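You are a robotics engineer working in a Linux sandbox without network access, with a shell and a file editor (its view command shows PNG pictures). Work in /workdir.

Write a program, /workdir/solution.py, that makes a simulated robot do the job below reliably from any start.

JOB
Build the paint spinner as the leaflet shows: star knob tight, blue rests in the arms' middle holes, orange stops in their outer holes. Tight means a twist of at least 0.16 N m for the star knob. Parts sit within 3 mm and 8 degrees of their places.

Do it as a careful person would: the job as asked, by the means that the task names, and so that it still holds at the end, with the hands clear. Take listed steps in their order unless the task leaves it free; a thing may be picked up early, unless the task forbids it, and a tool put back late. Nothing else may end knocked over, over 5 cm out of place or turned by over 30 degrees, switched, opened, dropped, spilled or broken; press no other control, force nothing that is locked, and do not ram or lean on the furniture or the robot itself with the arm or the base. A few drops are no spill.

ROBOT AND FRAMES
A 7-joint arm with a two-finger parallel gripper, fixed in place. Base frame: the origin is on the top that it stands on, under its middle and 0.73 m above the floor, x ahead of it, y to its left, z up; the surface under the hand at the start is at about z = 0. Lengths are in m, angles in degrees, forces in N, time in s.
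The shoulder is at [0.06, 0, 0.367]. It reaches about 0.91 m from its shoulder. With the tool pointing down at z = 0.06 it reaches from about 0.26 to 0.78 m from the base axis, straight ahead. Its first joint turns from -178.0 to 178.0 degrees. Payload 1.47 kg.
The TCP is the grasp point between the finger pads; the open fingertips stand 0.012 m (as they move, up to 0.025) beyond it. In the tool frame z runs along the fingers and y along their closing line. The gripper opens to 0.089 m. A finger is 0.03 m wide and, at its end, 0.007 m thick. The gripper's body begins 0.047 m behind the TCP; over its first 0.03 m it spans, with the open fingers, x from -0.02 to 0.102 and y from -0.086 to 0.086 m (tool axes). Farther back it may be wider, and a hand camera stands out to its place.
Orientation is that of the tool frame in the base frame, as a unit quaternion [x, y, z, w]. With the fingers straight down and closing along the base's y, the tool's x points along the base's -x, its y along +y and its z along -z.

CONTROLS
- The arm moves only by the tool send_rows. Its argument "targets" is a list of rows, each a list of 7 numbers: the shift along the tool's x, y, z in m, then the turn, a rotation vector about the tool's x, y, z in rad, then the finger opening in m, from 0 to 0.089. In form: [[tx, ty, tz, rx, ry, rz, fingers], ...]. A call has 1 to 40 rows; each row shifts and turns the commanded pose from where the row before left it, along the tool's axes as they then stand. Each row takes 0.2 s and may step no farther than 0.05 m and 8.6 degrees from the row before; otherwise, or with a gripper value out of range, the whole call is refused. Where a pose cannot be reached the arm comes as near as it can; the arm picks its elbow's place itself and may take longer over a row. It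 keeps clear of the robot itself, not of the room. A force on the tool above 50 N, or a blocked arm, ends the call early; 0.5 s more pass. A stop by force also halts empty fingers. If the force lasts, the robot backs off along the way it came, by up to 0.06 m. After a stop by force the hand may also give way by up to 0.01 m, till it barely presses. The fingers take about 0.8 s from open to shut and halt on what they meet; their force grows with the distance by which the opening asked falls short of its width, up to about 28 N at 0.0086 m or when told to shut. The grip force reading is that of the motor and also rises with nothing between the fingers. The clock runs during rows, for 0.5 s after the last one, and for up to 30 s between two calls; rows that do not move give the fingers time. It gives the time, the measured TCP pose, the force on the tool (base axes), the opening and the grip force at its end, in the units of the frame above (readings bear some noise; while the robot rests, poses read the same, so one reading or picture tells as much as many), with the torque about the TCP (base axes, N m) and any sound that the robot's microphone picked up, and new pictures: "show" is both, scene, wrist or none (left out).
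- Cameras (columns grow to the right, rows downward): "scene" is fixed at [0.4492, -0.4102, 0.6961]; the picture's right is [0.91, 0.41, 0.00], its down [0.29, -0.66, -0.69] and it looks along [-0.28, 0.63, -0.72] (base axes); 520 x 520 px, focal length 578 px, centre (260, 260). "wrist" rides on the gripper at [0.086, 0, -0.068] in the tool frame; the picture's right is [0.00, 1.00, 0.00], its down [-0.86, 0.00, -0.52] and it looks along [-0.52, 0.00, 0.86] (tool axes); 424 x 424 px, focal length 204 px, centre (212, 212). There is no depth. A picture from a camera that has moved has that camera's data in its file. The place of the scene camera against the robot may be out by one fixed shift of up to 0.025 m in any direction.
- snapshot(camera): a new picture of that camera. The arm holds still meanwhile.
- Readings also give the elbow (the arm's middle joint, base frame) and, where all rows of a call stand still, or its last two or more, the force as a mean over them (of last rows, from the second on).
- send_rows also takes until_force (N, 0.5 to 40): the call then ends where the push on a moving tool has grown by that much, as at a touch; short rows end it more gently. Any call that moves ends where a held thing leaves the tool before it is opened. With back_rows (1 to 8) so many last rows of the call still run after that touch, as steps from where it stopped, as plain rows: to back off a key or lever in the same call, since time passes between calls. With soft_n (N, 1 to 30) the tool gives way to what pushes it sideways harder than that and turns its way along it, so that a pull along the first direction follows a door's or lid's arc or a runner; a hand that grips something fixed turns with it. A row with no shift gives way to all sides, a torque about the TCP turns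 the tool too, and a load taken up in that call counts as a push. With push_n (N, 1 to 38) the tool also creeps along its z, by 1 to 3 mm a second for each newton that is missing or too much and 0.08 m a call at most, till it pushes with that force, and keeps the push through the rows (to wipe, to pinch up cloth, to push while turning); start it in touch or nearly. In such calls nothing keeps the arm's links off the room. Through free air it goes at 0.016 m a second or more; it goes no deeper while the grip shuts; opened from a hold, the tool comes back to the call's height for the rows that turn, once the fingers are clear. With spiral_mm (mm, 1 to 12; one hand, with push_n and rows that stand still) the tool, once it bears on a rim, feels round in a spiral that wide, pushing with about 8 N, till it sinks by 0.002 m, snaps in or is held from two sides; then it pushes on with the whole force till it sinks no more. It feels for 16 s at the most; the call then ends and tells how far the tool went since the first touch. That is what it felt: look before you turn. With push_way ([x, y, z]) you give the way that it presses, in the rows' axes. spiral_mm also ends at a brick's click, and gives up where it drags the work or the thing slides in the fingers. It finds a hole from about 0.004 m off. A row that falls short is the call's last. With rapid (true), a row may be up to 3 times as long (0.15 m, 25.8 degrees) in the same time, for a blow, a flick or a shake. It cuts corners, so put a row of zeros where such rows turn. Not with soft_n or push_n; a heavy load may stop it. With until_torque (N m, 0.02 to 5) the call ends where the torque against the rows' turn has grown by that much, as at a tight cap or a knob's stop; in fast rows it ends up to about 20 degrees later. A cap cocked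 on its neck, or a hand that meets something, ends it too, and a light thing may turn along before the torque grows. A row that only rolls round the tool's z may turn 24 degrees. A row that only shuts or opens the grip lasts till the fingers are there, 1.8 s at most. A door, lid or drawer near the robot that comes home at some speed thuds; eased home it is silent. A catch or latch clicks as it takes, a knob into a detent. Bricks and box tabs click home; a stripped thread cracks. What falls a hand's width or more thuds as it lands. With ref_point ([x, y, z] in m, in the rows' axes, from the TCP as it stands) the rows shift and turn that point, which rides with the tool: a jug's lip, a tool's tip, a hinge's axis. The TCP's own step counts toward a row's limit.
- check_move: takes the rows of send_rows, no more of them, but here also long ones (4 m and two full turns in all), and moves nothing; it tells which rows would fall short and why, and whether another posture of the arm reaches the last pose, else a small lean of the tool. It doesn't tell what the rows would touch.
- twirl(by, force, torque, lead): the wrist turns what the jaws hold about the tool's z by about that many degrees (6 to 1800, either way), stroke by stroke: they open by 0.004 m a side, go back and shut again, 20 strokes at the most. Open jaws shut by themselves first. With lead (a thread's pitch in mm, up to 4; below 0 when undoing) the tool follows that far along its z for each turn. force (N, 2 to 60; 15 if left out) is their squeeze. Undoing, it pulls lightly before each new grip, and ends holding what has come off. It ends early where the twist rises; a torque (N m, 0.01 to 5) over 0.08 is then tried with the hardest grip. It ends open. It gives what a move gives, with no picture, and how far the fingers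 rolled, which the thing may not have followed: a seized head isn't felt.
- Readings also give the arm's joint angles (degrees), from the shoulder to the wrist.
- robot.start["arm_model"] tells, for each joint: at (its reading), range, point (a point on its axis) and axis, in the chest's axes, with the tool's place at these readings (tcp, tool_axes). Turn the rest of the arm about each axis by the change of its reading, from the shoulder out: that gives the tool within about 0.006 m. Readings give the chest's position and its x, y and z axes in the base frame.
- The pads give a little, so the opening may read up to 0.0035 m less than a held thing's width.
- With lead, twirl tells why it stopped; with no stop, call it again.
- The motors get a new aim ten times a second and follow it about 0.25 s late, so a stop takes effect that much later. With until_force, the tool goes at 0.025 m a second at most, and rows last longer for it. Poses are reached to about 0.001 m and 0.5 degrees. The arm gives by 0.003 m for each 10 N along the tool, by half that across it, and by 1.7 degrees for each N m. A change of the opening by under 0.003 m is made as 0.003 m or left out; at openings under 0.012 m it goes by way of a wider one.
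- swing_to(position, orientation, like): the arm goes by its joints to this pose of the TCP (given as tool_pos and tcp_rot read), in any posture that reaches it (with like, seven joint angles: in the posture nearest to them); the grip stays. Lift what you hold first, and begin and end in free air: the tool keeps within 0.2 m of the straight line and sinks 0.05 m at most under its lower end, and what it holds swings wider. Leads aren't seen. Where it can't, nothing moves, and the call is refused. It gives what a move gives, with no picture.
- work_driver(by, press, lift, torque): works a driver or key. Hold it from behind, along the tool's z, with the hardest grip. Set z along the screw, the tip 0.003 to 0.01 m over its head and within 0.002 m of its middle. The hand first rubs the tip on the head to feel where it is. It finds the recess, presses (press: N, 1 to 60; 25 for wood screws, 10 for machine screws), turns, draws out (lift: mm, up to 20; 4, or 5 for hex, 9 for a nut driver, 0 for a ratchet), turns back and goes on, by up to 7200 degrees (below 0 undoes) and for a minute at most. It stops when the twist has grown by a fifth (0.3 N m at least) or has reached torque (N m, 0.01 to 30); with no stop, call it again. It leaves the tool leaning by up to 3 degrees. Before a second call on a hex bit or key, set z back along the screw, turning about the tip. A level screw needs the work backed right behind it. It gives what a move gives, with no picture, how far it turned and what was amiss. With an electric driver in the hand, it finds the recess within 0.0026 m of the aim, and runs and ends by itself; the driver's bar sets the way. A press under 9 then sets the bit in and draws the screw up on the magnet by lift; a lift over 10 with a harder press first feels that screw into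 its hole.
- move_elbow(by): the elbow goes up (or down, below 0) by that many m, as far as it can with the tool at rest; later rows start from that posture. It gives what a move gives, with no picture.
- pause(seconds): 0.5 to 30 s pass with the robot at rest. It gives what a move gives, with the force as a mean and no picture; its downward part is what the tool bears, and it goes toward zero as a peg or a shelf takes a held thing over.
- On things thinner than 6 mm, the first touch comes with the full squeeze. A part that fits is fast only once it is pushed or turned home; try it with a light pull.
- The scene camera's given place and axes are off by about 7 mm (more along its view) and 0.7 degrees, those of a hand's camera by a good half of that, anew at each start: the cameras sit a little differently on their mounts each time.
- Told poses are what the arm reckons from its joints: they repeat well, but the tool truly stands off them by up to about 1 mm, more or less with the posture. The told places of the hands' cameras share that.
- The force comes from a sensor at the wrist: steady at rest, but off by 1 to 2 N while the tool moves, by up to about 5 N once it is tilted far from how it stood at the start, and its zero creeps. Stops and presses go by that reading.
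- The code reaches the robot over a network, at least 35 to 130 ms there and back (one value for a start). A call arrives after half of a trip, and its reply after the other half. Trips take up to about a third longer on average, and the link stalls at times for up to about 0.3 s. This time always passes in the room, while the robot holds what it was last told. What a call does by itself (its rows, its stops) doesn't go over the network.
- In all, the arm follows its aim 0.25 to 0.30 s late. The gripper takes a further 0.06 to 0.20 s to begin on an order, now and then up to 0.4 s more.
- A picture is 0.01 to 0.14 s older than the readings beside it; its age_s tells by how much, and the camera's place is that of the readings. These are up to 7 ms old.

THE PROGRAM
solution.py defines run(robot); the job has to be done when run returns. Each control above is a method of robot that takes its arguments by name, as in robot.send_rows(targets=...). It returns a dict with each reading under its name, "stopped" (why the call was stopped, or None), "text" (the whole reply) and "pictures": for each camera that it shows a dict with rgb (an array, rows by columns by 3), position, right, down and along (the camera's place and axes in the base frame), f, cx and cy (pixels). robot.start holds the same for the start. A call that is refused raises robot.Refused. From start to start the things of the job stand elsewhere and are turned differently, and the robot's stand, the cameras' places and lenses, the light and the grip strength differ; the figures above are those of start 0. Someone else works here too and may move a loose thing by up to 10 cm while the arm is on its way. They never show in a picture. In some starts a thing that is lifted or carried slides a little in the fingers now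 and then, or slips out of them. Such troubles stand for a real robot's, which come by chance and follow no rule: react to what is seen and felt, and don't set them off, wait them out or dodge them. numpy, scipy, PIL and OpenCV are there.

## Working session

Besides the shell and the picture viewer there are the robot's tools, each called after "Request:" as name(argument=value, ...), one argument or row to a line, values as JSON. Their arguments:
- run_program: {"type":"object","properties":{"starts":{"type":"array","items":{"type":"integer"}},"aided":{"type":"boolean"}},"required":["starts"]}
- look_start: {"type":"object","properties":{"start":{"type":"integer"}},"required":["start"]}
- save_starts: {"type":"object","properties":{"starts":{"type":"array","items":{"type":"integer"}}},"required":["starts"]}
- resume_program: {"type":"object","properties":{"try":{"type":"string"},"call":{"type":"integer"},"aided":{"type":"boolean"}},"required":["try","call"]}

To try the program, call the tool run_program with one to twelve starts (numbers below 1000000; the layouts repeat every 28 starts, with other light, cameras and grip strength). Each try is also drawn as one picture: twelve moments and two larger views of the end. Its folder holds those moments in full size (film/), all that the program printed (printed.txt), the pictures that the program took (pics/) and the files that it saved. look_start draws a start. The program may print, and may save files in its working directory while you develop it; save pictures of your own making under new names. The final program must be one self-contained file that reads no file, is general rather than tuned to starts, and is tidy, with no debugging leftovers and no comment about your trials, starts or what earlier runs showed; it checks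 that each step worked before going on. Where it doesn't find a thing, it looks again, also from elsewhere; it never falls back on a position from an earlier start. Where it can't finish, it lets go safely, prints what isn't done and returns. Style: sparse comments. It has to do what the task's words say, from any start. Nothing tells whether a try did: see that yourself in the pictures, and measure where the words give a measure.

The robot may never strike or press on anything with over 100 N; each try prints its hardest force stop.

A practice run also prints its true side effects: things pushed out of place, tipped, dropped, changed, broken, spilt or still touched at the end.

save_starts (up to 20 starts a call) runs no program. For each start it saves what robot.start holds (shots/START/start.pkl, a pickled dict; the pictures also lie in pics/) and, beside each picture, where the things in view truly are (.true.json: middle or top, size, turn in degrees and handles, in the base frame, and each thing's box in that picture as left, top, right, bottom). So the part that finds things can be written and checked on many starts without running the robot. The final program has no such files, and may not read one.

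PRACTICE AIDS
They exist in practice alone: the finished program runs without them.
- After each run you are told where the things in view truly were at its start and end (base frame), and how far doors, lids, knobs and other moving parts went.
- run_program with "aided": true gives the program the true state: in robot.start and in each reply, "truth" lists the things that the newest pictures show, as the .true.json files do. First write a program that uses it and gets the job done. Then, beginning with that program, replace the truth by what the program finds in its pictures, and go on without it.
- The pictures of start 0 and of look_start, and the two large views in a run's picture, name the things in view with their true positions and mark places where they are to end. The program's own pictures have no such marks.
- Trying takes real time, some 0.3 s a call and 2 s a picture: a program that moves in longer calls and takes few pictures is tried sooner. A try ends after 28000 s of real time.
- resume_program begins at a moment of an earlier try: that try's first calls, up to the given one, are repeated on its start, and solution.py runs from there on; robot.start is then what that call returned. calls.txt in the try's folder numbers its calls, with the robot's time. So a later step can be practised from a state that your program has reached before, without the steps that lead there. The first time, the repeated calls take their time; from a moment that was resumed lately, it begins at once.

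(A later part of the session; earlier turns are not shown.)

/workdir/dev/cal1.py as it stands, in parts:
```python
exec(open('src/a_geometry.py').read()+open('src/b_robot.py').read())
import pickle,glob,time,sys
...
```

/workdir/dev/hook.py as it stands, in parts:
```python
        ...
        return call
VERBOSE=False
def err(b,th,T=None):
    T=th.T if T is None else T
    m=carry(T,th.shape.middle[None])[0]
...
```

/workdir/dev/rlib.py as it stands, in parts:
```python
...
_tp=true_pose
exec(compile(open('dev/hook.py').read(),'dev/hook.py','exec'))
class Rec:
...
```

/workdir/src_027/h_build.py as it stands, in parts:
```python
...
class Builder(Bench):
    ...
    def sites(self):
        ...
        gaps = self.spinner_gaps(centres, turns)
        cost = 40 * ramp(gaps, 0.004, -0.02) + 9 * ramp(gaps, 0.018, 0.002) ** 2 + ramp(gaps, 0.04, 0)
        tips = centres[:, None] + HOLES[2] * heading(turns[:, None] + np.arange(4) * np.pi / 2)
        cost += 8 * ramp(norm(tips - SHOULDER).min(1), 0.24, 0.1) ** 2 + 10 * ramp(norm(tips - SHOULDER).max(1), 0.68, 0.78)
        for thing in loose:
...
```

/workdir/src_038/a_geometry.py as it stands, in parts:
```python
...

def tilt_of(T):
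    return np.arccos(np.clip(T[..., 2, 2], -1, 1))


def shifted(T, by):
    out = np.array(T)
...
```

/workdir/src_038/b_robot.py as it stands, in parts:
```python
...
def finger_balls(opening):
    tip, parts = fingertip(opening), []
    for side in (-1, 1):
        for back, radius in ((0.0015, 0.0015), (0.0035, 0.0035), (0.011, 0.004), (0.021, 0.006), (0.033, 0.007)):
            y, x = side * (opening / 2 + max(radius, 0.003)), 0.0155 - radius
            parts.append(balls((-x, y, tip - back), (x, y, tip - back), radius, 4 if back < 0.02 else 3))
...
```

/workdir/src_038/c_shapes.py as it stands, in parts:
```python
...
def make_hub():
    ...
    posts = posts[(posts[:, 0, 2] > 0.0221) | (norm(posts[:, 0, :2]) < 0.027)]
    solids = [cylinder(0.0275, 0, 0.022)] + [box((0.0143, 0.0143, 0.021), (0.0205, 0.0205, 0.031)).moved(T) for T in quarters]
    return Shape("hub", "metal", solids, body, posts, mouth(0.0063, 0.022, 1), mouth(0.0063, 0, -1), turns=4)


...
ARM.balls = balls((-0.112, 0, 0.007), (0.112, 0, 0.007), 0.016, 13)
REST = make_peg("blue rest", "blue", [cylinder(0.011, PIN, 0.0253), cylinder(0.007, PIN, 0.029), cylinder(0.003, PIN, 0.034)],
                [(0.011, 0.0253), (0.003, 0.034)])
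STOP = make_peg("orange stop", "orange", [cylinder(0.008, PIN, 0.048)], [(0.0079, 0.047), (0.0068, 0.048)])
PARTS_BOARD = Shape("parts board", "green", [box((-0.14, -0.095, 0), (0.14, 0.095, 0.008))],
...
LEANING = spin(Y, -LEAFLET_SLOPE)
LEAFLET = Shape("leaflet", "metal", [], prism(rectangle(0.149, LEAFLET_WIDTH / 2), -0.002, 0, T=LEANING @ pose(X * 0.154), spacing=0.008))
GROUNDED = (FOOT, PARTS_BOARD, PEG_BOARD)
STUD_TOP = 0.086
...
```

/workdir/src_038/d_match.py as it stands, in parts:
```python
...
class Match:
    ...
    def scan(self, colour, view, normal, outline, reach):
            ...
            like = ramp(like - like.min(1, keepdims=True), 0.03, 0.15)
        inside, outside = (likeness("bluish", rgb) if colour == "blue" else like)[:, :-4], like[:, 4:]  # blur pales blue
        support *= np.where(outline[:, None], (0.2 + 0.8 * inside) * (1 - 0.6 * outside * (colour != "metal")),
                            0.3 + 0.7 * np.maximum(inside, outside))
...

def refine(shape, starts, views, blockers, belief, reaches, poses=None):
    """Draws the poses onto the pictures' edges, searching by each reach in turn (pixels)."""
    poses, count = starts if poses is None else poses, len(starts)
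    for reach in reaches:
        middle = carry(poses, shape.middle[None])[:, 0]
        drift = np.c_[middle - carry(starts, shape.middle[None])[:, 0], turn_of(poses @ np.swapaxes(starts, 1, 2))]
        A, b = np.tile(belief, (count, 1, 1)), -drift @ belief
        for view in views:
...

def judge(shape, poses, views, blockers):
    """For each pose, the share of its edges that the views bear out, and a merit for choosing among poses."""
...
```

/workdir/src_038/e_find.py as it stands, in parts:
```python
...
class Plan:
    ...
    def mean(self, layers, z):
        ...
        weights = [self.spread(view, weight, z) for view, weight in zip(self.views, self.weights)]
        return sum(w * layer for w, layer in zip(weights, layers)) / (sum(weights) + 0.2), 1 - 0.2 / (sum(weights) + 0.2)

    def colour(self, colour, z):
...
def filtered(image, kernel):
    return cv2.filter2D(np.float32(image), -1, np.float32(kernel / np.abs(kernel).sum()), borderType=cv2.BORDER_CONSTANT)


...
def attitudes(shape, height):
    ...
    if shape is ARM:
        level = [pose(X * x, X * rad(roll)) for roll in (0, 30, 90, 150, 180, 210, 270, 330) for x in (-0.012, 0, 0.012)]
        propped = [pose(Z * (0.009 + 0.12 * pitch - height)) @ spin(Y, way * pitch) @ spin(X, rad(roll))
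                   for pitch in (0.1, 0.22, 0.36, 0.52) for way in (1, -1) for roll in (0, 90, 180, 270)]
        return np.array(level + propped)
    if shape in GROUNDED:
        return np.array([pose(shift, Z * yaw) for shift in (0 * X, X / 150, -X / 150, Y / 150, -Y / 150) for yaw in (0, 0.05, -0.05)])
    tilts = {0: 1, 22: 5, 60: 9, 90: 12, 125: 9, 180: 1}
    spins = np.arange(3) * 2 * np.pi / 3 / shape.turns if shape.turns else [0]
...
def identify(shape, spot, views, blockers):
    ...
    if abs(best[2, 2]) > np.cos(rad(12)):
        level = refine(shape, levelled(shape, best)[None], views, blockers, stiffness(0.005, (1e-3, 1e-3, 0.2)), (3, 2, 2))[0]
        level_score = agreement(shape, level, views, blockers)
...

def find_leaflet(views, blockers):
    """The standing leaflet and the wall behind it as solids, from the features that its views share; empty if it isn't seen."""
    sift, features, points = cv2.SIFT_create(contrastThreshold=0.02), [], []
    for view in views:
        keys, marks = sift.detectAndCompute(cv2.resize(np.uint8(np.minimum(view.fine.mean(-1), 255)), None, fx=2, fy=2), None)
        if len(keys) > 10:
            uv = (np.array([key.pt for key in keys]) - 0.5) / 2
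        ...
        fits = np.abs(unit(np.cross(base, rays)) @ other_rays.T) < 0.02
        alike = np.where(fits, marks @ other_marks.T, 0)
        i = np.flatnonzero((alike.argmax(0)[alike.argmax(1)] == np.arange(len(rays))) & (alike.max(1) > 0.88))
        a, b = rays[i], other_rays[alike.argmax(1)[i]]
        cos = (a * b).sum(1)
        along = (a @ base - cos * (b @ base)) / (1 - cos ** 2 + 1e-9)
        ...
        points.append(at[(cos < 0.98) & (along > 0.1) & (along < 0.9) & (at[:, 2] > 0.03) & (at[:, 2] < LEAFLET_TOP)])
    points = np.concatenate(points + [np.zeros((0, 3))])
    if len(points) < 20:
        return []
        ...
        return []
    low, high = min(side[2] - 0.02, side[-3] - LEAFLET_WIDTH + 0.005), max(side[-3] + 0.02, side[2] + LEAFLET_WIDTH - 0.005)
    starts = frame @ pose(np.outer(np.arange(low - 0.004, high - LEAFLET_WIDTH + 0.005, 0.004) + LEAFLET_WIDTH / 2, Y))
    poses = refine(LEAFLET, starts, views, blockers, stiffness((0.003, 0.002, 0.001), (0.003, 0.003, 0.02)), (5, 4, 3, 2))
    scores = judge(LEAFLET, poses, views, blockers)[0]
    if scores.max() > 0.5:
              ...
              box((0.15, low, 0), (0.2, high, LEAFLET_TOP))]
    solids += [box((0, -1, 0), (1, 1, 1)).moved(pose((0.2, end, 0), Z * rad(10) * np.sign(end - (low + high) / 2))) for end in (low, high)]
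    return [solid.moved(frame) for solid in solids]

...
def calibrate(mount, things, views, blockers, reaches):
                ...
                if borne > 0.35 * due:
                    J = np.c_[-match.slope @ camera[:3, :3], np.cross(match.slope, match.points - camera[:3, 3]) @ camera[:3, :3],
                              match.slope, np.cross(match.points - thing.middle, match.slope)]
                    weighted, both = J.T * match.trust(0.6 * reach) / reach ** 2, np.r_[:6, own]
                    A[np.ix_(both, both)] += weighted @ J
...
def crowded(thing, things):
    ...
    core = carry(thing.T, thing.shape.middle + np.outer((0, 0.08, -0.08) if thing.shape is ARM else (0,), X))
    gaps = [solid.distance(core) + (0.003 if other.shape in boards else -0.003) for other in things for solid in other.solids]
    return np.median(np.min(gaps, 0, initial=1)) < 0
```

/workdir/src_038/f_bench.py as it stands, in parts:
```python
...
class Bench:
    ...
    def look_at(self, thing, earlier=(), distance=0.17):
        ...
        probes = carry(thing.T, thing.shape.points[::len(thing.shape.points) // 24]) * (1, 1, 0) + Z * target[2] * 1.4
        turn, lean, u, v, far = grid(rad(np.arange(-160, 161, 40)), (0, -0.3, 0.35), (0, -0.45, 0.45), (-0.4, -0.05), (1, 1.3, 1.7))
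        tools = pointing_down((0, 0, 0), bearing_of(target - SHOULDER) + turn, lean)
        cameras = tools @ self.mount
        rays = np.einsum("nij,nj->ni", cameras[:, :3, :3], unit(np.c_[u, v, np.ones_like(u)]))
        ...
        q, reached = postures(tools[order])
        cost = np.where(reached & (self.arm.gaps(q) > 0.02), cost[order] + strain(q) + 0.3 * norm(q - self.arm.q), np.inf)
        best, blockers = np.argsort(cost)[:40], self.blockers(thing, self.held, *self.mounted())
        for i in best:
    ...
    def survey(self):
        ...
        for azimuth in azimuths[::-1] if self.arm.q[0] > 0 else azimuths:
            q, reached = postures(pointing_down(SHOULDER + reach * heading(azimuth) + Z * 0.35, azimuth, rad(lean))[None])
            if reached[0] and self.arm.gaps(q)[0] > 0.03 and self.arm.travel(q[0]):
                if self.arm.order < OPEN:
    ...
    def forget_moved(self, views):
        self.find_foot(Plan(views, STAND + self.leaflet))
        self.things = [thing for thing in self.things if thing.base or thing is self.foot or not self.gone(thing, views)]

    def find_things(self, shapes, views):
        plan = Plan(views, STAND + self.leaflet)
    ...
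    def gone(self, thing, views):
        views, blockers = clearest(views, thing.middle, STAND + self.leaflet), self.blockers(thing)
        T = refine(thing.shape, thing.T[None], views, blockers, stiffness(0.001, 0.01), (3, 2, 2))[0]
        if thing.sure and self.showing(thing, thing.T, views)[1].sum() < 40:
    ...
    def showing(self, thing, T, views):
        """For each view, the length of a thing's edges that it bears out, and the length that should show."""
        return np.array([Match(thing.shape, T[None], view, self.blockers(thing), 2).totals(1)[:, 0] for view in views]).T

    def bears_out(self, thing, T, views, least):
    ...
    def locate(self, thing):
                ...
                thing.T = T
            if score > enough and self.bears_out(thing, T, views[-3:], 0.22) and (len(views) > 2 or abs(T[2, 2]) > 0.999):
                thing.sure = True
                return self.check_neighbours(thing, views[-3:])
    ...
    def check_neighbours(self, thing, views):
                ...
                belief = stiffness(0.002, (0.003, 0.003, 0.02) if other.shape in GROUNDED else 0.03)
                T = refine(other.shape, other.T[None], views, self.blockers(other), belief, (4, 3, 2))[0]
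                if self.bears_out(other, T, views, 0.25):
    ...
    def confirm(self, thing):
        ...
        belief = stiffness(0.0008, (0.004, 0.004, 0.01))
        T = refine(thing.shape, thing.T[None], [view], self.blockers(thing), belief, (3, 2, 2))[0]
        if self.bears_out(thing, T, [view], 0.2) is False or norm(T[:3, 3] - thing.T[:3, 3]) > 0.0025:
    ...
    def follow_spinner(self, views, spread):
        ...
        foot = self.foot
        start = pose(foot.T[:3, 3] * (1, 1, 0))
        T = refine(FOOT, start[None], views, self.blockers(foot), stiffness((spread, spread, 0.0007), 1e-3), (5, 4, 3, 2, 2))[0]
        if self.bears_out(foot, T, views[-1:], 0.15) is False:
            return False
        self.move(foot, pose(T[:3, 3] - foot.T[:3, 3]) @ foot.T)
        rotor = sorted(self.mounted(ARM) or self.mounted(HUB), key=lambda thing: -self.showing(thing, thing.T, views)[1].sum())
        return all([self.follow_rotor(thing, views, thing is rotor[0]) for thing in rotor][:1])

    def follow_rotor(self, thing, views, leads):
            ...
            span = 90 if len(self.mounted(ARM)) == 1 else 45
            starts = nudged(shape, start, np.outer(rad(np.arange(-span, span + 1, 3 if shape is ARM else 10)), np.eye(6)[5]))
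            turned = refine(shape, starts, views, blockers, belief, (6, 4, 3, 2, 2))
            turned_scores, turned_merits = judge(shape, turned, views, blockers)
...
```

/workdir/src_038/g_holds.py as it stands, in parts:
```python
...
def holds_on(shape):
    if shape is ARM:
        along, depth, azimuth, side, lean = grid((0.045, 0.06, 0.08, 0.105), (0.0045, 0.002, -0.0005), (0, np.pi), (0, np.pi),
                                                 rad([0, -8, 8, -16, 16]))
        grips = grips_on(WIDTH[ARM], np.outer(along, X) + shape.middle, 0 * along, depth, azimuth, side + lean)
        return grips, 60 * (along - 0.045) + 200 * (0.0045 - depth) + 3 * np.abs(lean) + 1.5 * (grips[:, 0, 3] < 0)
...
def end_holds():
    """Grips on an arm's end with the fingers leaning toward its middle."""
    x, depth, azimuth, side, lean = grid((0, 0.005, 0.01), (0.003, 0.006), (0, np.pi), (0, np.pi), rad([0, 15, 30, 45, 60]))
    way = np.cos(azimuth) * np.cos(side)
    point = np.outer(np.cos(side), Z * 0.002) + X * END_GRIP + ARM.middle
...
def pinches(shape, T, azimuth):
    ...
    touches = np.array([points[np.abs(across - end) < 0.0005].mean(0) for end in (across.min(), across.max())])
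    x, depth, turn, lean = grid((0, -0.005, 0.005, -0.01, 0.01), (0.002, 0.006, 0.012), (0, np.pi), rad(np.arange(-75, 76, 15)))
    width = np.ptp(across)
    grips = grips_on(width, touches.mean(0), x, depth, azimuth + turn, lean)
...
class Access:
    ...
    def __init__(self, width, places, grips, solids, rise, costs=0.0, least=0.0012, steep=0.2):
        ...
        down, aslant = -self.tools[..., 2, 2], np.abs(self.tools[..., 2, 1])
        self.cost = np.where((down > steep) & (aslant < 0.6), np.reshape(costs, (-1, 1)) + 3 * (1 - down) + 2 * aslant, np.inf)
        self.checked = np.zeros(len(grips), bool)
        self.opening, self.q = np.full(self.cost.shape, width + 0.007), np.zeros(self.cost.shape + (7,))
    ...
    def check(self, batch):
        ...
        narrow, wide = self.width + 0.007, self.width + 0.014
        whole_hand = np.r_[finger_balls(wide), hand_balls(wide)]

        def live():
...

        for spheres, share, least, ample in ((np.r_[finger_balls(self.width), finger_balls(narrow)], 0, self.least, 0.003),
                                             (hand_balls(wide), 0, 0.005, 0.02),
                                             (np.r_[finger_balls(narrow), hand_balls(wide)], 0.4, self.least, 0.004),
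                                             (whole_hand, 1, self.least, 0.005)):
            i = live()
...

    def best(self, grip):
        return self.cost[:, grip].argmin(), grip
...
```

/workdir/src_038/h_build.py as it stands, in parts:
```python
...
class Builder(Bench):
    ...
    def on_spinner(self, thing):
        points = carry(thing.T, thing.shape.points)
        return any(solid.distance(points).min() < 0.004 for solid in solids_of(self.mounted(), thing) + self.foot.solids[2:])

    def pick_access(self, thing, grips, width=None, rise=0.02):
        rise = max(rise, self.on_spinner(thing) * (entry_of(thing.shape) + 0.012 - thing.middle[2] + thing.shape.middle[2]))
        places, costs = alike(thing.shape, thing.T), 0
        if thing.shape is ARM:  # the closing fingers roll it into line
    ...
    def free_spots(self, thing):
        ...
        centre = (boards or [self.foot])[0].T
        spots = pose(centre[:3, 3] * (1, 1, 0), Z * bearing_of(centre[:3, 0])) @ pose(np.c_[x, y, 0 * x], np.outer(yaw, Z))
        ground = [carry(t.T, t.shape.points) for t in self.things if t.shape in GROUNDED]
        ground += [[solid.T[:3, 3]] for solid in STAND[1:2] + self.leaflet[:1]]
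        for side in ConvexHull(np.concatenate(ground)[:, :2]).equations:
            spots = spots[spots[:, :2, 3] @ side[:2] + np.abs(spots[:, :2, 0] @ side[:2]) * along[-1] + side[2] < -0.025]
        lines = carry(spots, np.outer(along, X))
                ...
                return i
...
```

```bash
cd /workdir && cat > /tmp/e4.py <<'E'
exec(open('dev/ed.py').read())
sub('src/a_geometry.py','''def tilt_of(T):
    return np.arccos(np.clip(T[..., 2, 2], -1, 1))


''','')
sub('dev/hook.py','''VERBOSE=False
''','''VERBOSE=False
def tilt_of(T): return np.arccos(np.clip(T[..., 2, 2], -1, 1))
''')
sub('src/b_robot.py',
'''    for side in (-1, 1):
        for wide, thick, ahead, behind in ((0.0155, 0.008, 0, 0.02), (0.0155, 0.014, 0.012, 0.042), (0.014, 0.04, 0.04, 0.08)):
''','''    segments = ((0.0155, 0.008, 0, 0.02), (0.0155, 0.014, 0.012, 0.042), (0.014, 0.04, 0.04, 0.08))
    for side in (-1, 1):
        for wide, thick, ahead, behind in segments:
''')
sub('src/c_shapes.py',
'''    solids = [cylinder(0.0275, 0, 0.022)] + [box((0.0143, 0.0143, 0.021), (0.0205, 0.0205, 0.031)).moved(T) for T in quarters]
''','''    solids = [cylinder(0.0275, 0, 0.022)]
    solids += [box((0.0143, 0.0143, 0.021), (0.0205, 0.0205, 0.031)).moved(T) for T in quarters]
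''',
'''REST = make_peg("blue rest", "blue", [cylinder(0.011, PIN, 0.0253), cylinder(0.007, PIN, 0.029), cylinder(0.003, PIN, 0.034)],
''','''REST = make_peg("blue rest", "blue",
                [cylinder(0.011, PIN, 0.0253), cylinder(0.007, PIN, 0.029), cylinder(0.003, PIN, 0.034)],
''',
'''LEAFLET = Shape("leaflet", "metal", [], prism(''','''LEAFLET = Shape("leaflet", "metal", [],
                prism(''')
sub('src/d_match.py',
'''        inside, outside = (likeness("bluish", rgb) if colour == "blue" else like)[:, :-4], like[:, 4:]  # blur pales blue
''','''        inside = (likeness("bluish", rgb) if colour == "blue" else like)[:, :-4]  # blur pales blue
        outside = like[:, 4:]
''',
'''belief, reaches, poses=None):''','''belief, reaches):''',
'''    poses, count = starts if poses is None else poses, len(starts)
''','''    poses = starts
''','''np.tile(belief, (count, 1, 1))''','''np.tile(belief, (len(starts), 1, 1))''',
'''def judge(shape, poses, views, blockers):''','''def fit(shape, start, views, blockers, belief, reaches=(3, 2, 2)):
    return refine(shape, start[None], views, blockers, belief, reaches)[0]


def judge(shape, poses, views, blockers):''')
sub('src/e_find.py',
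'''        return sum(w * layer for w, layer in zip(weights, layers)) / (sum(weights) + 0.2), 1 - 0.2 / (sum(weights) + 0.2)
''','''        total = sum(weights) + 0.2
        return sum(weight * layer for weight, layer in zip(weights, layers)) / total, 1 - 0.2 / total
''',
'''    return cv2.filter2D(np.float32(image), -1, np.float32(kernel / np.abs(kernel).sum()), borderType=cv2.BORDER_CONSTANT)
''','''    kernel = np.float32(kernel / np.abs(kernel).sum())
    return cv2.filter2D(np.float32(image), -1, kernel, borderType=cv2.BORDER_CONSTANT)
''',
'''        level = [pose(X * x, X * rad(roll)) for roll in (0, 30, 90, 150, 180, 210, 270, 330) for x in (-0.012, 0, 0.012)]
''','''        level = [pose(X * x, X * rad(roll))
                 for roll in (0, 30, 90, 150, 180, 210, 270, 330) for x in (-0.012, 0, 0.012)]
''',
'''        return np.array([pose(shift, Z * yaw) for shift in (0 * X, X / 150, -X / 150, Y / 150, -Y / 150) for yaw in (0, 0.05, -0.05)])
''','''        return np.array([pose(way / 150, Z * yaw) for way in (0 * X, X, -X, Y, -Y) for yaw in (0, 0.05, -0.05)])
''',
'''refine(shape, levelled(shape, best)[None], views, blockers, stiffness(0.005, (1e-3, 1e-3, 0.2)), (3, 2, 2))[0]''',
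'''fit(shape, levelled(shape, best), views, blockers, stiffness(0.005, (1e-3, 1e-3, 0.2)))''',
'''def find_leaflet(views, blockers):
    """The standing leaflet and the wall behind it as solids, from the features that its views share; empty if it isn't seen."""
''','''def raised_features(views):
    """Points above the table, triangulated from the features that the views share."""
''',
'''        keys, marks = sift.detectAndCompute(cv2.resize(np.uint8(np.minimum(view.fine.mean(-1), 255)), None, fx=2, fy=2), None)
''','''        grey = np.uint8(np.minimum(view.fine.mean(-1), 255))
        keys, marks = sift.detectAndCompute(cv2.resize(grey, None, fx=2, fy=2), None)
''',
'''        alike = np.where(fits, marks @ other_marks.T, 0)
        i = np.flatnonzero((alike.argmax(0)[alike.argmax(1)] == np.arange(len(rays))) & (alike.max(1) > 0.88))
        a, b = rays[i], other_rays[alike.argmax(1)[i]]
''','''        kinship = np.where(fits, marks @ other_marks.T, 0)
        i = np.flatnonzero((kinship.argmax(0)[kinship.argmax(1)] == np.arange(len(rays))) & (kinship.max(1) > 0.88))
        a, b = rays[i], other_rays[kinship.argmax(1)[i]]
''',
'''    points = np.concatenate(points + [np.zeros((0, 3))])
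''','''    return np.concatenate(points + [np.zeros((0, 3))])


def find_leaflet(views, blockers):
    """The standing leaflet and the wall behind it as solids; empty if it isn't seen."""
    points = raised_features(views)
''',
'''    low, high = min(side[2] - 0.02, side[-3] - LEAFLET_WIDTH + 0.005), max(side[-3] + 0.02, side[2] + LEAFLET_WIDTH - 0.005)
''','''    low = min(side[2] - 0.02, side[-3] - LEAFLET_WIDTH + 0.005)
    high = max(side[-3] + 0.02, side[2] + LEAFLET_WIDTH - 0.005)
''',
'''    poses = refine(LEAFLET, starts, views, blockers, stiffness((0.003, 0.002, 0.001), (0.003, 0.003, 0.02)), (5, 4, 3, 2))
''','''    belief = stiffness((0.003, 0.002, 0.001), (0.003, 0.003, 0.02))
    poses = refine(LEAFLET, starts, views, blockers, belief, (5, 4, 3, 2))
''',
'''    solids += [box((0, -1, 0), (1, 1, 1)).moved(pose((0.2, end, 0), Z * rad(10) * np.sign(end - (low + high) / 2))) for end in (low, high)]
''','''    solids += [box((0, -1, 0), (1, 1, 1)).moved(pose((0.2, end, 0), Z * rad(skew)))
               for end, skew in ((low, -10), (high, 10))]
''',
'''                    J = np.c_[-match.slope @ camera[:3, :3], np.cross(match.slope, match.points - camera[:3, 3]) @ camera[:3, :3],
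''','''                    J = np.c_[-match.slope @ camera[:3, :3],
                              np.cross(match.slope, match.points - camera[:3, 3]) @ camera[:3, :3],
''',
'''    gaps = [solid.distance(core) + (0.003 if other.shape in boards else -0.003) for other in things for solid in other.solids]
''','''    gaps = [solid.distance(core) + (0.003 if other.shape in boards else -0.003)
            for other in things for solid in other.solids]
''')
sub('src/f_bench.py',
'''        turn, lean, u, v, far = grid(rad(np.arange(-160, 161, 40)), (0, -0.3, 0.35), (0, -0.45, 0.45), (-0.4, -0.05), (1, 1.3, 1.7))
''','''        turn, lean, u, v, far = grid(rad(np.arange(-160, 161, 40)), (0, -0.3, 0.35), (0, -0.45, 0.45), (-0.4, -0.05),
                                     (1, 1.3, 1.7))
''',
'''        cost = np.where(reached & (self.arm.gaps(q) > 0.02), cost[order] + strain(q) + 0.3 * norm(q - self.arm.q), np.inf)
''','''        cost = cost[order] + strain(q) + 0.3 * norm(q - self.arm.q)
        cost[~reached | (self.arm.gaps(q) <= 0.02)] = np.inf
''',
'''            q, reached = postures(pointing_down(SHOULDER + reach * heading(azimuth) + Z * 0.35, azimuth, rad(lean))[None])
''','''            tool = pointing_down(SHOULDER + reach * heading(azimuth) + Z * 0.35, azimuth, rad(lean))
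            q, reached = postures(tool[None])
''',
'''        self.things = [thing for thing in self.things if thing.base or thing is self.foot or not self.gone(thing, views)]
''','''        self.things = [thing for thing in self.things
                       if thing.base or thing is self.foot or not self.gone(thing, views)]
''',
'''        return np.array([Match(thing.shape, T[None], view, self.blockers(thing), 2).totals(1)[:, 0] for view in views]).T
''','''        matches = [Match(thing.shape, T[None], view, self.blockers(thing), 2) for view in views]
        return np.array([match.totals(1)[:, 0] for match in matches]).T
''',
'''            if score > enough and self.bears_out(thing, T, views[-3:], 0.22) and (len(views) > 2 or abs(T[2, 2]) > 0.999):
''','''            plumb = abs(T[2, 2]) > 0.999
            if score > enough and self.bears_out(thing, T, views[-3:], 0.22) and (len(views) > 2 or plumb):
''',
'''        start = pose(foot.T[:3, 3] * (1, 1, 0))
        T = refine(FOOT, start[None], views, self.blockers(foot), stiffness((spread, spread, 0.0007), 1e-3), (5, 4, 3, 2, 2))[0]
''','''        start, belief = pose(foot.T[:3, 3] * (1, 1, 0)), stiffness((spread, spread, 0.0007), 1e-3)
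        T = fit(FOOT, start, views, self.blockers(foot), belief, (5, 4, 3, 2, 2))
''',
'''        rotor = sorted(self.mounted(ARM) or self.mounted(HUB), key=lambda thing: -self.showing(thing, thing.T, views)[1].sum())
''','''        rotor = sorted(self.mounted(ARM) or self.mounted(HUB),
                       key=lambda thing: -self.showing(thing, thing.T, views)[1].sum())
''',
'''            starts = nudged(shape, start, np.outer(rad(np.arange(-span, span + 1, 3 if shape is ARM else 10)), np.eye(6)[5]))
''','''            turns = rad(np.arange(-span, span + 1, 3 if shape is ARM else 10))
            starts = nudged(shape, start, np.outer(turns, np.eye(6)[5]))
''',
'''refine(thing.shape, thing.T[None], views, blockers, stiffness(0.001, 0.01), (3, 2, 2))[0]''','''fit(thing.shape, thing.T, views, blockers, stiffness(0.001, 0.01))''',
'''refine(other.shape, other.T[None], views, self.blockers(other), belief, (4, 3, 2))[0]''','''fit(other.shape, other.T, views, self.blockers(other), belief, (4, 3, 2))''',
'''refine(thing.shape, thing.T[None], [view], self.blockers(thing), belief, (3, 2, 2))[0]''','''fit(thing.shape, thing.T, [view], self.blockers(thing), belief)''')
sub('src/g_holds.py',
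'''        along, depth, azimuth, side, lean = grid((0.045, 0.06, 0.08, 0.105), (0.0045, 0.002, -0.0005), (0, np.pi), (0, np.pi),
                                                 rad([0, -8, 8, -16, 16]))
''','''        along, depth, azimuth, side, lean = grid((0.045, 0.06, 0.08, 0.105), (0.0045, 0.002, -0.0005),
                                                 (0, np.pi), (0, np.pi), rad([0, -8, 8, -16, 16]))
''',
'''grid((0, 0.005, 0.01), (0.003, 0.006), (0, np.pi), (0, np.pi), rad([0, 15, 30, 45, 60]))''','''grid((0, 0.005, 0.01), (0.003, 0.006), (0, np.pi), (0, np.pi),
                                         rad([0, 15, 30, 45, 60]))''',
'''(0.002, 0.006, 0.012), (0, np.pi), rad(np.arange(-75, 76, 15)))''','''(0.002, 0.006, 0.012), (0, np.pi),
                                rad(np.arange(-75, 76, 15)))''',
'''        self.cost = np.where((down > steep) & (aslant < 0.6), np.reshape(costs, (-1, 1)) + 3 * (1 - down) + 2 * aslant, np.inf)
''','''        self.cost = np.reshape(costs, (-1, 1)) + 3 * (1 - down) + 2 * aslant
        self.cost[(down <= steep) | (aslant >= 0.6)] = np.inf
''',
'''        whole_hand = np.r_[finger_balls(wide), hand_balls(wide)]
''','''        shut, ajar, spread, body = finger_balls(self.width), finger_balls(narrow), finger_balls(wide), hand_balls(wide)
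        whole_hand = np.r_[spread, body]
''',
'''((np.r_[finger_balls(self.width), finger_balls(narrow)], 0, self.least, 0.003),
                                             (hand_balls(wide), 0, 0.005, 0.02),
                                             (np.r_[finger_balls(narrow), hand_balls(wide)], 0.4, self.least, 0.004),
''','''((np.r_[shut, ajar], 0, self.least, 0.003),
                                             (body, 0, 0.005, 0.02),
                                             (np.r_[ajar, body], 0.4, self.least, 0.004),
''',
'''        roomy = np.minimum(self.gaps(tools, finger_balls(wide)), self.gaps(shifted(tools, 0.4 * self.rise * Z), finger_balls(wide))) \\
            > np.minimum(0.002, self.gaps(tools, finger_balls(narrow)) - 0.0003)
''','''        gap = np.minimum(self.gaps(tools, spread), self.gaps(shifted(tools, 0.4 * self.rise * Z), spread))
        roomy = gap > np.minimum(0.002, self.gaps(tools, ajar) - 0.0003)
''')
sub('src/h_build.py',
'''        points = carry(thing.T, thing.shape.points)
        return any(solid.distance(points).min() < 0.004 for solid in solids_of(self.mounted(), thing) + self.foot.solids[2:])
''','''        points, solids = carry(thing.T, thing.shape.points), solids_of(self.mounted(), thing) + self.foot.solids[2:]
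        return any(solid.distance(points).min() < 0.004 for solid in solids)
''',
'''        rise = max(rise, self.on_spinner(thing) * (entry_of(thing.shape) + 0.012 - thing.middle[2] + thing.shape.middle[2]))
''','''        if self.on_spinner(thing):
            rise = max(rise, entry_of(thing.shape) + 0.012 - thing.middle[2] + thing.shape.middle[2])
''',
'''        spots = pose(centre[:3, 3] * (1, 1, 0), Z * bearing_of(centre[:3, 0])) @ pose(np.c_[x, y, 0 * x], np.outer(yaw, Z))
''','''        frame = pose(centre[:3, 3] * (1, 1, 0), Z * bearing_of(centre[:3, 0]))
        spots = frame @ pose(np.c_[x, y, 0 * x], np.outer(yaw, Z))
''',
'''            spots = spots[spots[:, :2, 3] @ side[:2] + np.abs(spots[:, :2, 0] @ side[:2]) * along[-1] + side[2] < -0.025]
''','''            outmost = spots[:, :2, 3] @ side[:2] + np.abs(spots[:, :2, 0] @ side[:2]) * along[-1]
            spots = spots[outmost + side[2] < -0.025]
''',
'''        lines = carry(spots, np.outer(along, X))
        gaps = np.min([solid.distance(lines + Z * z).min(1) for solid in STAND + self.room(thing, *boards) for z in (0.01, 0.06)], 0)
''','''        lines, solids = carry(spots, np.outer(along, X)), STAND + self.room(thing, *boards)
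        gaps = np.min([solid.distance(lines + Z * z).min(1) for solid in solids for z in (0.01, 0.06)], 0)
''',
'''4 * (bool(side) != self.notch_down())) for side in (0, 180)''','''4 * (bool(side) != self.notch_down()))
                    for side in (0, 180)''',
'''            ways += [(turn @ spin(Y, rad(tilt)), 0) for turn in SPINS[::3] for tilt in ((75, 100) if shape is KNOB else (90,))]
''','''            tilts = (75, 100) if shape is KNOB else (90,)
            ways += [(turn @ spin(Y, rad(tilt)), 0) for turn in SPINS[::3] for tilt in tilts]
''',
'''            if self.arm.travel(access.q[i]) and self.arm.can_follow([way_out(access.tools[i], access.rise)[0], access.tools[i]]):
''','''            if self.arm.travel(access.q[i]) and self.arm.can_follow([access.above(i), access.tools[i]]):
''',
'''        x, z, pitch, turn = grid((0, -0.005, 0.005), (0, -0.004, 0.004, 0.009), rad([0, -8, 8, -18, 18, -32, 32]), turns)
''','''        pitches = rad([0, -8, 8, -18, 18, -32, 32])
        x, z, pitch, turn = grid((0, -0.005, 0.005), (0, -0.004, 0.004, 0.009), pitches, turns)
''',
'''        spread = (0.004, 0.04, 0.004) if shape is ARM else (0.03, 0.04, 0.04)
        poses = refine(shape, slipped, [view], blockers, stiffness((0.0015, 0.0008, 0.0012), spread, tool), (5, 4, 3, 2, 2))
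''','''        belief = stiffness((0.0015, 0.0008, 0.0012), (0.004, 0.04, 0.004) if shape is ARM else (0.03, 0.04, 0.04), tool)
        poses = refine(shape, slipped, [view], blockers, belief, (5, 4, 3, 2, 2))
''',
'''        self.retreat = way_out(access.tools[i], access.rise)[0]
        if not self.arm.feel(self.retreat, 0.005, 4) and not self.arm.feel(shifted(access.tools[i], Z * 0.005), 0.003, 3):
            self.arm.feel(shifted(access.tools[i], -Z * 0.006), 0.001, 2)
''','''        tool, self.retreat = access.tools[i], access.above(i)
        if not self.arm.feel(self.retreat, 0.005, 4) and not self.arm.feel(shifted(tool, Z * 0.005), 0.003, 3):
            self.arm.feel(shifted(tool, -Z * 0.006), 0.001, 2)
''',
'''self.arm.feel(way_out(access.tools[i], access.rise)[0], 0.005, 5):
                view, before = self.view(), self.seats(self.held.shape)[0][i[0]]
''','''self.arm.feel(access.above(i), 0.005, 5):
                view = self.view()
''',
'''        places = spots @ pose((-0.105, 0, 0.003), -Y * rad(70)) @ pose(X * ARM_REACH) @ turned

        def choose(''','''        places, room = spots @ pose((-0.105, 0, 0.003), -Y * rad(70)) @ pose(X * ARM_REACH) @ turned, self.room(thing)

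        def choose(''',
'''self.arm.gaps(q[:-1], WIDTH[ARM], np.zeros((0, 4)), self.room(thing)).min()''','''self.arm.gaps(q[:-1], WIDTH[ARM], np.zeros((0, 4)), room).min()''',
'''Access(WIDTH[ARM], places, grips, self.room(thing), 0.03, steep=-0.4)''','''Access(WIDTH[ARM], places, grips, room, 0.03, steep=-0.4)''',
'''                if poses[0, 2, 2] * thing.T[2, 2] > 0.7 and choose(grips, costs, stand, Access(WIDTH[ARM], poses, grips, self.room(thing), 0.02)) is not None:
''','''                same_face = poses[0, 2, 2] * thing.T[2, 2] > 0.7
                if same_face and choose(grips, costs, stand, Access(WIDTH[ARM], poses, grips, room, 0.02)) is not None:
''',
'''self.grip[None], self.room(thing), 0.03, steep=-0.4)''','''self.grip[None], room, 0.03, steep=-0.4)''',
'''        self.grip = inverse(self.arm.T) @ shifted(laid, (held_end(self.arm.T @ self.grip) - spots[i[0], :3, 3]) * (1, 1, 0))
''','''        stray = (held_end(self.arm.T @ self.grip) - spots[i[0], :3, 3]) * (1, 1, 0)
        self.grip = inverse(self.arm.T) @ shifted(laid, stray)
''',
'''        poses = refine(shape, starts, views, blockers, stiffness((0.0008, 0.0008, 0.0015), (0.02, 0.02, 0.1)), (4, 3, 2, 2))
''','''        belief = stiffness((0.0008, 0.0008, 0.0015), (0.02, 0.02, 0.1))
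        poses = refine(shape, starts, views, blockers, belief, (4, 3, 2, 2))
''',
'''0.017, 5), [[0.11, 0, 0.105, 0.02]''','''0.017, 5),
                      [[0.11, 0, 0.105, 0.02]''',
'''        far, way = np.c_[[0, 0], grid(np.r_[np.arange(0.016, 0.05, 0.0075), np.arange(0.06, 0.17, 0.015)], rad(np.arange(0, 360, 15)))]
''','''        lengths = np.r_[np.arange(0.016, 0.05, 0.0075), np.arange(0.06, 0.17, 0.015)]
        far, way = np.c_[[0, 0], grid(lengths, rad(np.arange(0, 360, 15)))]
''',
'''        gaps = np.array([clearance(path, [solid]) for solid in solids_of(loose) + self.cloths + self.leaflet + STAND[1:2]])
''','''        obstacles = solids_of(loose) + self.cloths + self.leaflet + STAND[1:2]
        gaps = np.array([clearance(path, [solid]) for solid in obstacles])
''',
'''        frames = pose((here + shifts)[:, None, None], (turns + (bearing_of(rotor[0].T[:3, 0]) if rotor else 0))[..., None] * Z)
''','''        yaws = turns + (bearing_of(rotor[0].T[:3, 0]) if rotor else 0)
        frames = pose((here + shifts)[:, None, None], yaws[..., None] * Z)
''',
'''        cost = effort[:, None, None] + 40 * ramp(gaps, 0.004, -0.02) + 9 * ramp(gaps, 0.018, 0.002) ** 2 + ramp(gaps, 0.04, 0)
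        cost += 3 * bool(rotor) * (turns != 0)
''','''        cost = 40 * ramp(gaps, 0.004, -0.02) + 9 * ramp(gaps, 0.018, 0.002) ** 2 + ramp(gaps, 0.04, 0)
        cost += effort[:, None, None] + 3 * bool(rotor) * (turns != 0)
''',
'''        cost += 8 * ramp(norm(tips - SHOULDER).min(-1), 0.24, 0.1) ** 2 + 10 * ramp(norm(tips - SHOULDER).max(-1), 0.68, 0.78)
''','''        reach = norm(tips - SHOULDER)
        cost += 8 * ramp(reach.min(-1), 0.24, 0.1) ** 2 + 10 * ramp(reach.max(-1), 0.68, 0.78)
''',
'''        aside, along = np.sort(np.abs(carry(inverse(frames[:1] if rides else frames), part.middle[None])[..., 0, :2])).transpose(3, 0, 1, 2)
''','''        on_cross = carry(inverse(frames[:1] if rides else frames), part.middle[None])[..., 0, :2]
        aside, along = np.abs(on_cross).min(-1), np.abs(on_cross).max(-1)
''',
'''for shift, row in zip(shifts, cost)] + [(cost[0, 0, 0], shifts[0], 0)]
''','''for shift, row in zip(shifts, cost)]
        options.append((cost[0, 0, 0], shifts[0], 0))
''',
'''[solid.moved(T) for solid in riders], rise) for T in (np.eye(4), change)]''','''[solid.moved(T) for solid in riders], rise)
                for T in (np.eye(4), change)]''',
'''        width, band = (WIDTH[KNOB], (0.086, 0.095)) if self.mounted(KNOB) else (0.012 if top < 0.06 else 0.009, (top, STUD_TOP))
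        grips, costs = round_holds(width, band, (band[0] + 0.008, band[1] - 0.005), bearing_of(shift) + rad([45, 90, 135, -45, -90, -135]))
''','''        width, band = 0.012 if top < 0.06 else 0.009, (top, STUD_TOP)
        if self.mounted(KNOB):
            width, band = WIDTH[KNOB], (0.086, 0.095)
        azimuths = bearing_of(shift) + rad([45, 90, 135, -45, -90, -135])
        grips, costs = round_holds(width, band, (band[0] + 0.008, band[1] - 0.005), azimuths)
''',
'''        turns = {HUB: range(0, 90, 15), ARM: range(-60, 61, 6) if self.mounted(ARM) else range(0, 180, 6)}.get(shape, [0])
        height = self.find_on_seat(part, part.T, views, turns)
''','''        turns = {HUB: range(0, 90, 15), ARM: range(-60, 61, 6) if self.mounted(ARM) else range(0, 180, 6)}
        height = self.find_on_seat(part, part.T, views, turns.get(shape, [0]))
''',
'''f"a {shape.name} is missing"''','''f"no loose {shape.name} is to be seen"''',
'''        return ((self.arm.T @ self.grip)[2, 3] - seat[2, 3])''','''        return (self.arm.T @ self.grip)[2, 3] - seat[2, 3]''')
sub('src/g_holds.py','''    def best(self, grip):''','''    def above(self, i):
        return way_out(self.tools[i], self.rise)[0]

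    def best(self, grip):''')
E
python3 /tmp/e4.py; grep -n '.\{121,\}' src/*.py; cat src/*.py | python3 -c "import ast,sys; ast.parse(sys.stdin.read())"; sed -n '/def follow_spinner/,/def follow_rotor/p' src/f_bench.py; grep -n "\bfit\b" src/*.py | head -20
```

```text
    def follow_spinner(self, views, spread):
        """Fits the foot, and the rotor's turn and tilt, to fresh views; tells whether they bear it out."""
        foot = self.foot
        start, belief = pose(foot.T[:3, 3] * (1, 1, 0)), stiffness((spread, spread, 0.0007), 1e-3)
        T = fit(FOOT, start, views, self.blockers(foot), belief, (5, 4, 3, 2, 2))
        if self.bears_out(foot, T, views[-1:], 0.15) is False:
            return False
        self.move(foot, pose(T[:3, 3] - foot.T[:3, 3]) @ foot.T)
        rotor = sorted(self.mounted(ARM) or self.mounted(HUB),
                       key=lambda thing: -self.showing(thing, thing.T, views)[1].sum())
        return all([self.follow_rotor(thing, views, thing is rotor[0]) for thing in rotor][:1])

    def follow_rotor(self, thing, views, leads):
src/d_match.py:176:def fit(shape, start, views, blockers, belief, reaches=(3, 2, 2)):
src/e_find.py:172:        level = fit(shape, levelled(shape, best), views, blockers, stiffness(0.005, (1e-3, 1e-3, 0.2)))
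src/f_bench.py:131:        T = fit(thing.shape, thing.T, views, blockers, stiffness(0.001, 0.01))
src/f_bench.py:195:                T = fit(other.shape, other.T, views, self.blockers(other), belief, (4, 3, 2))
src/f_bench.py:203:        T = fit(thing.shape, thing.T, [view], self.blockers(thing), belief)
src/f_bench.py:217:        T = fit(FOOT, start, views, self.blockers(foot), belief, (5, 4, 3, 2, 2))
```

```bash
cd /workdir && cat src/*.py > solution.py && cat > dev/verdict.py <<'E'
import sys,re,glob
# judge the end poses pasted in a file (one run_program reply)
E
ls runs/038_start42
```

```text
calls.txt
film
film.png
log.txt
pics
printed.txt
rec.pkl
solution.py
```

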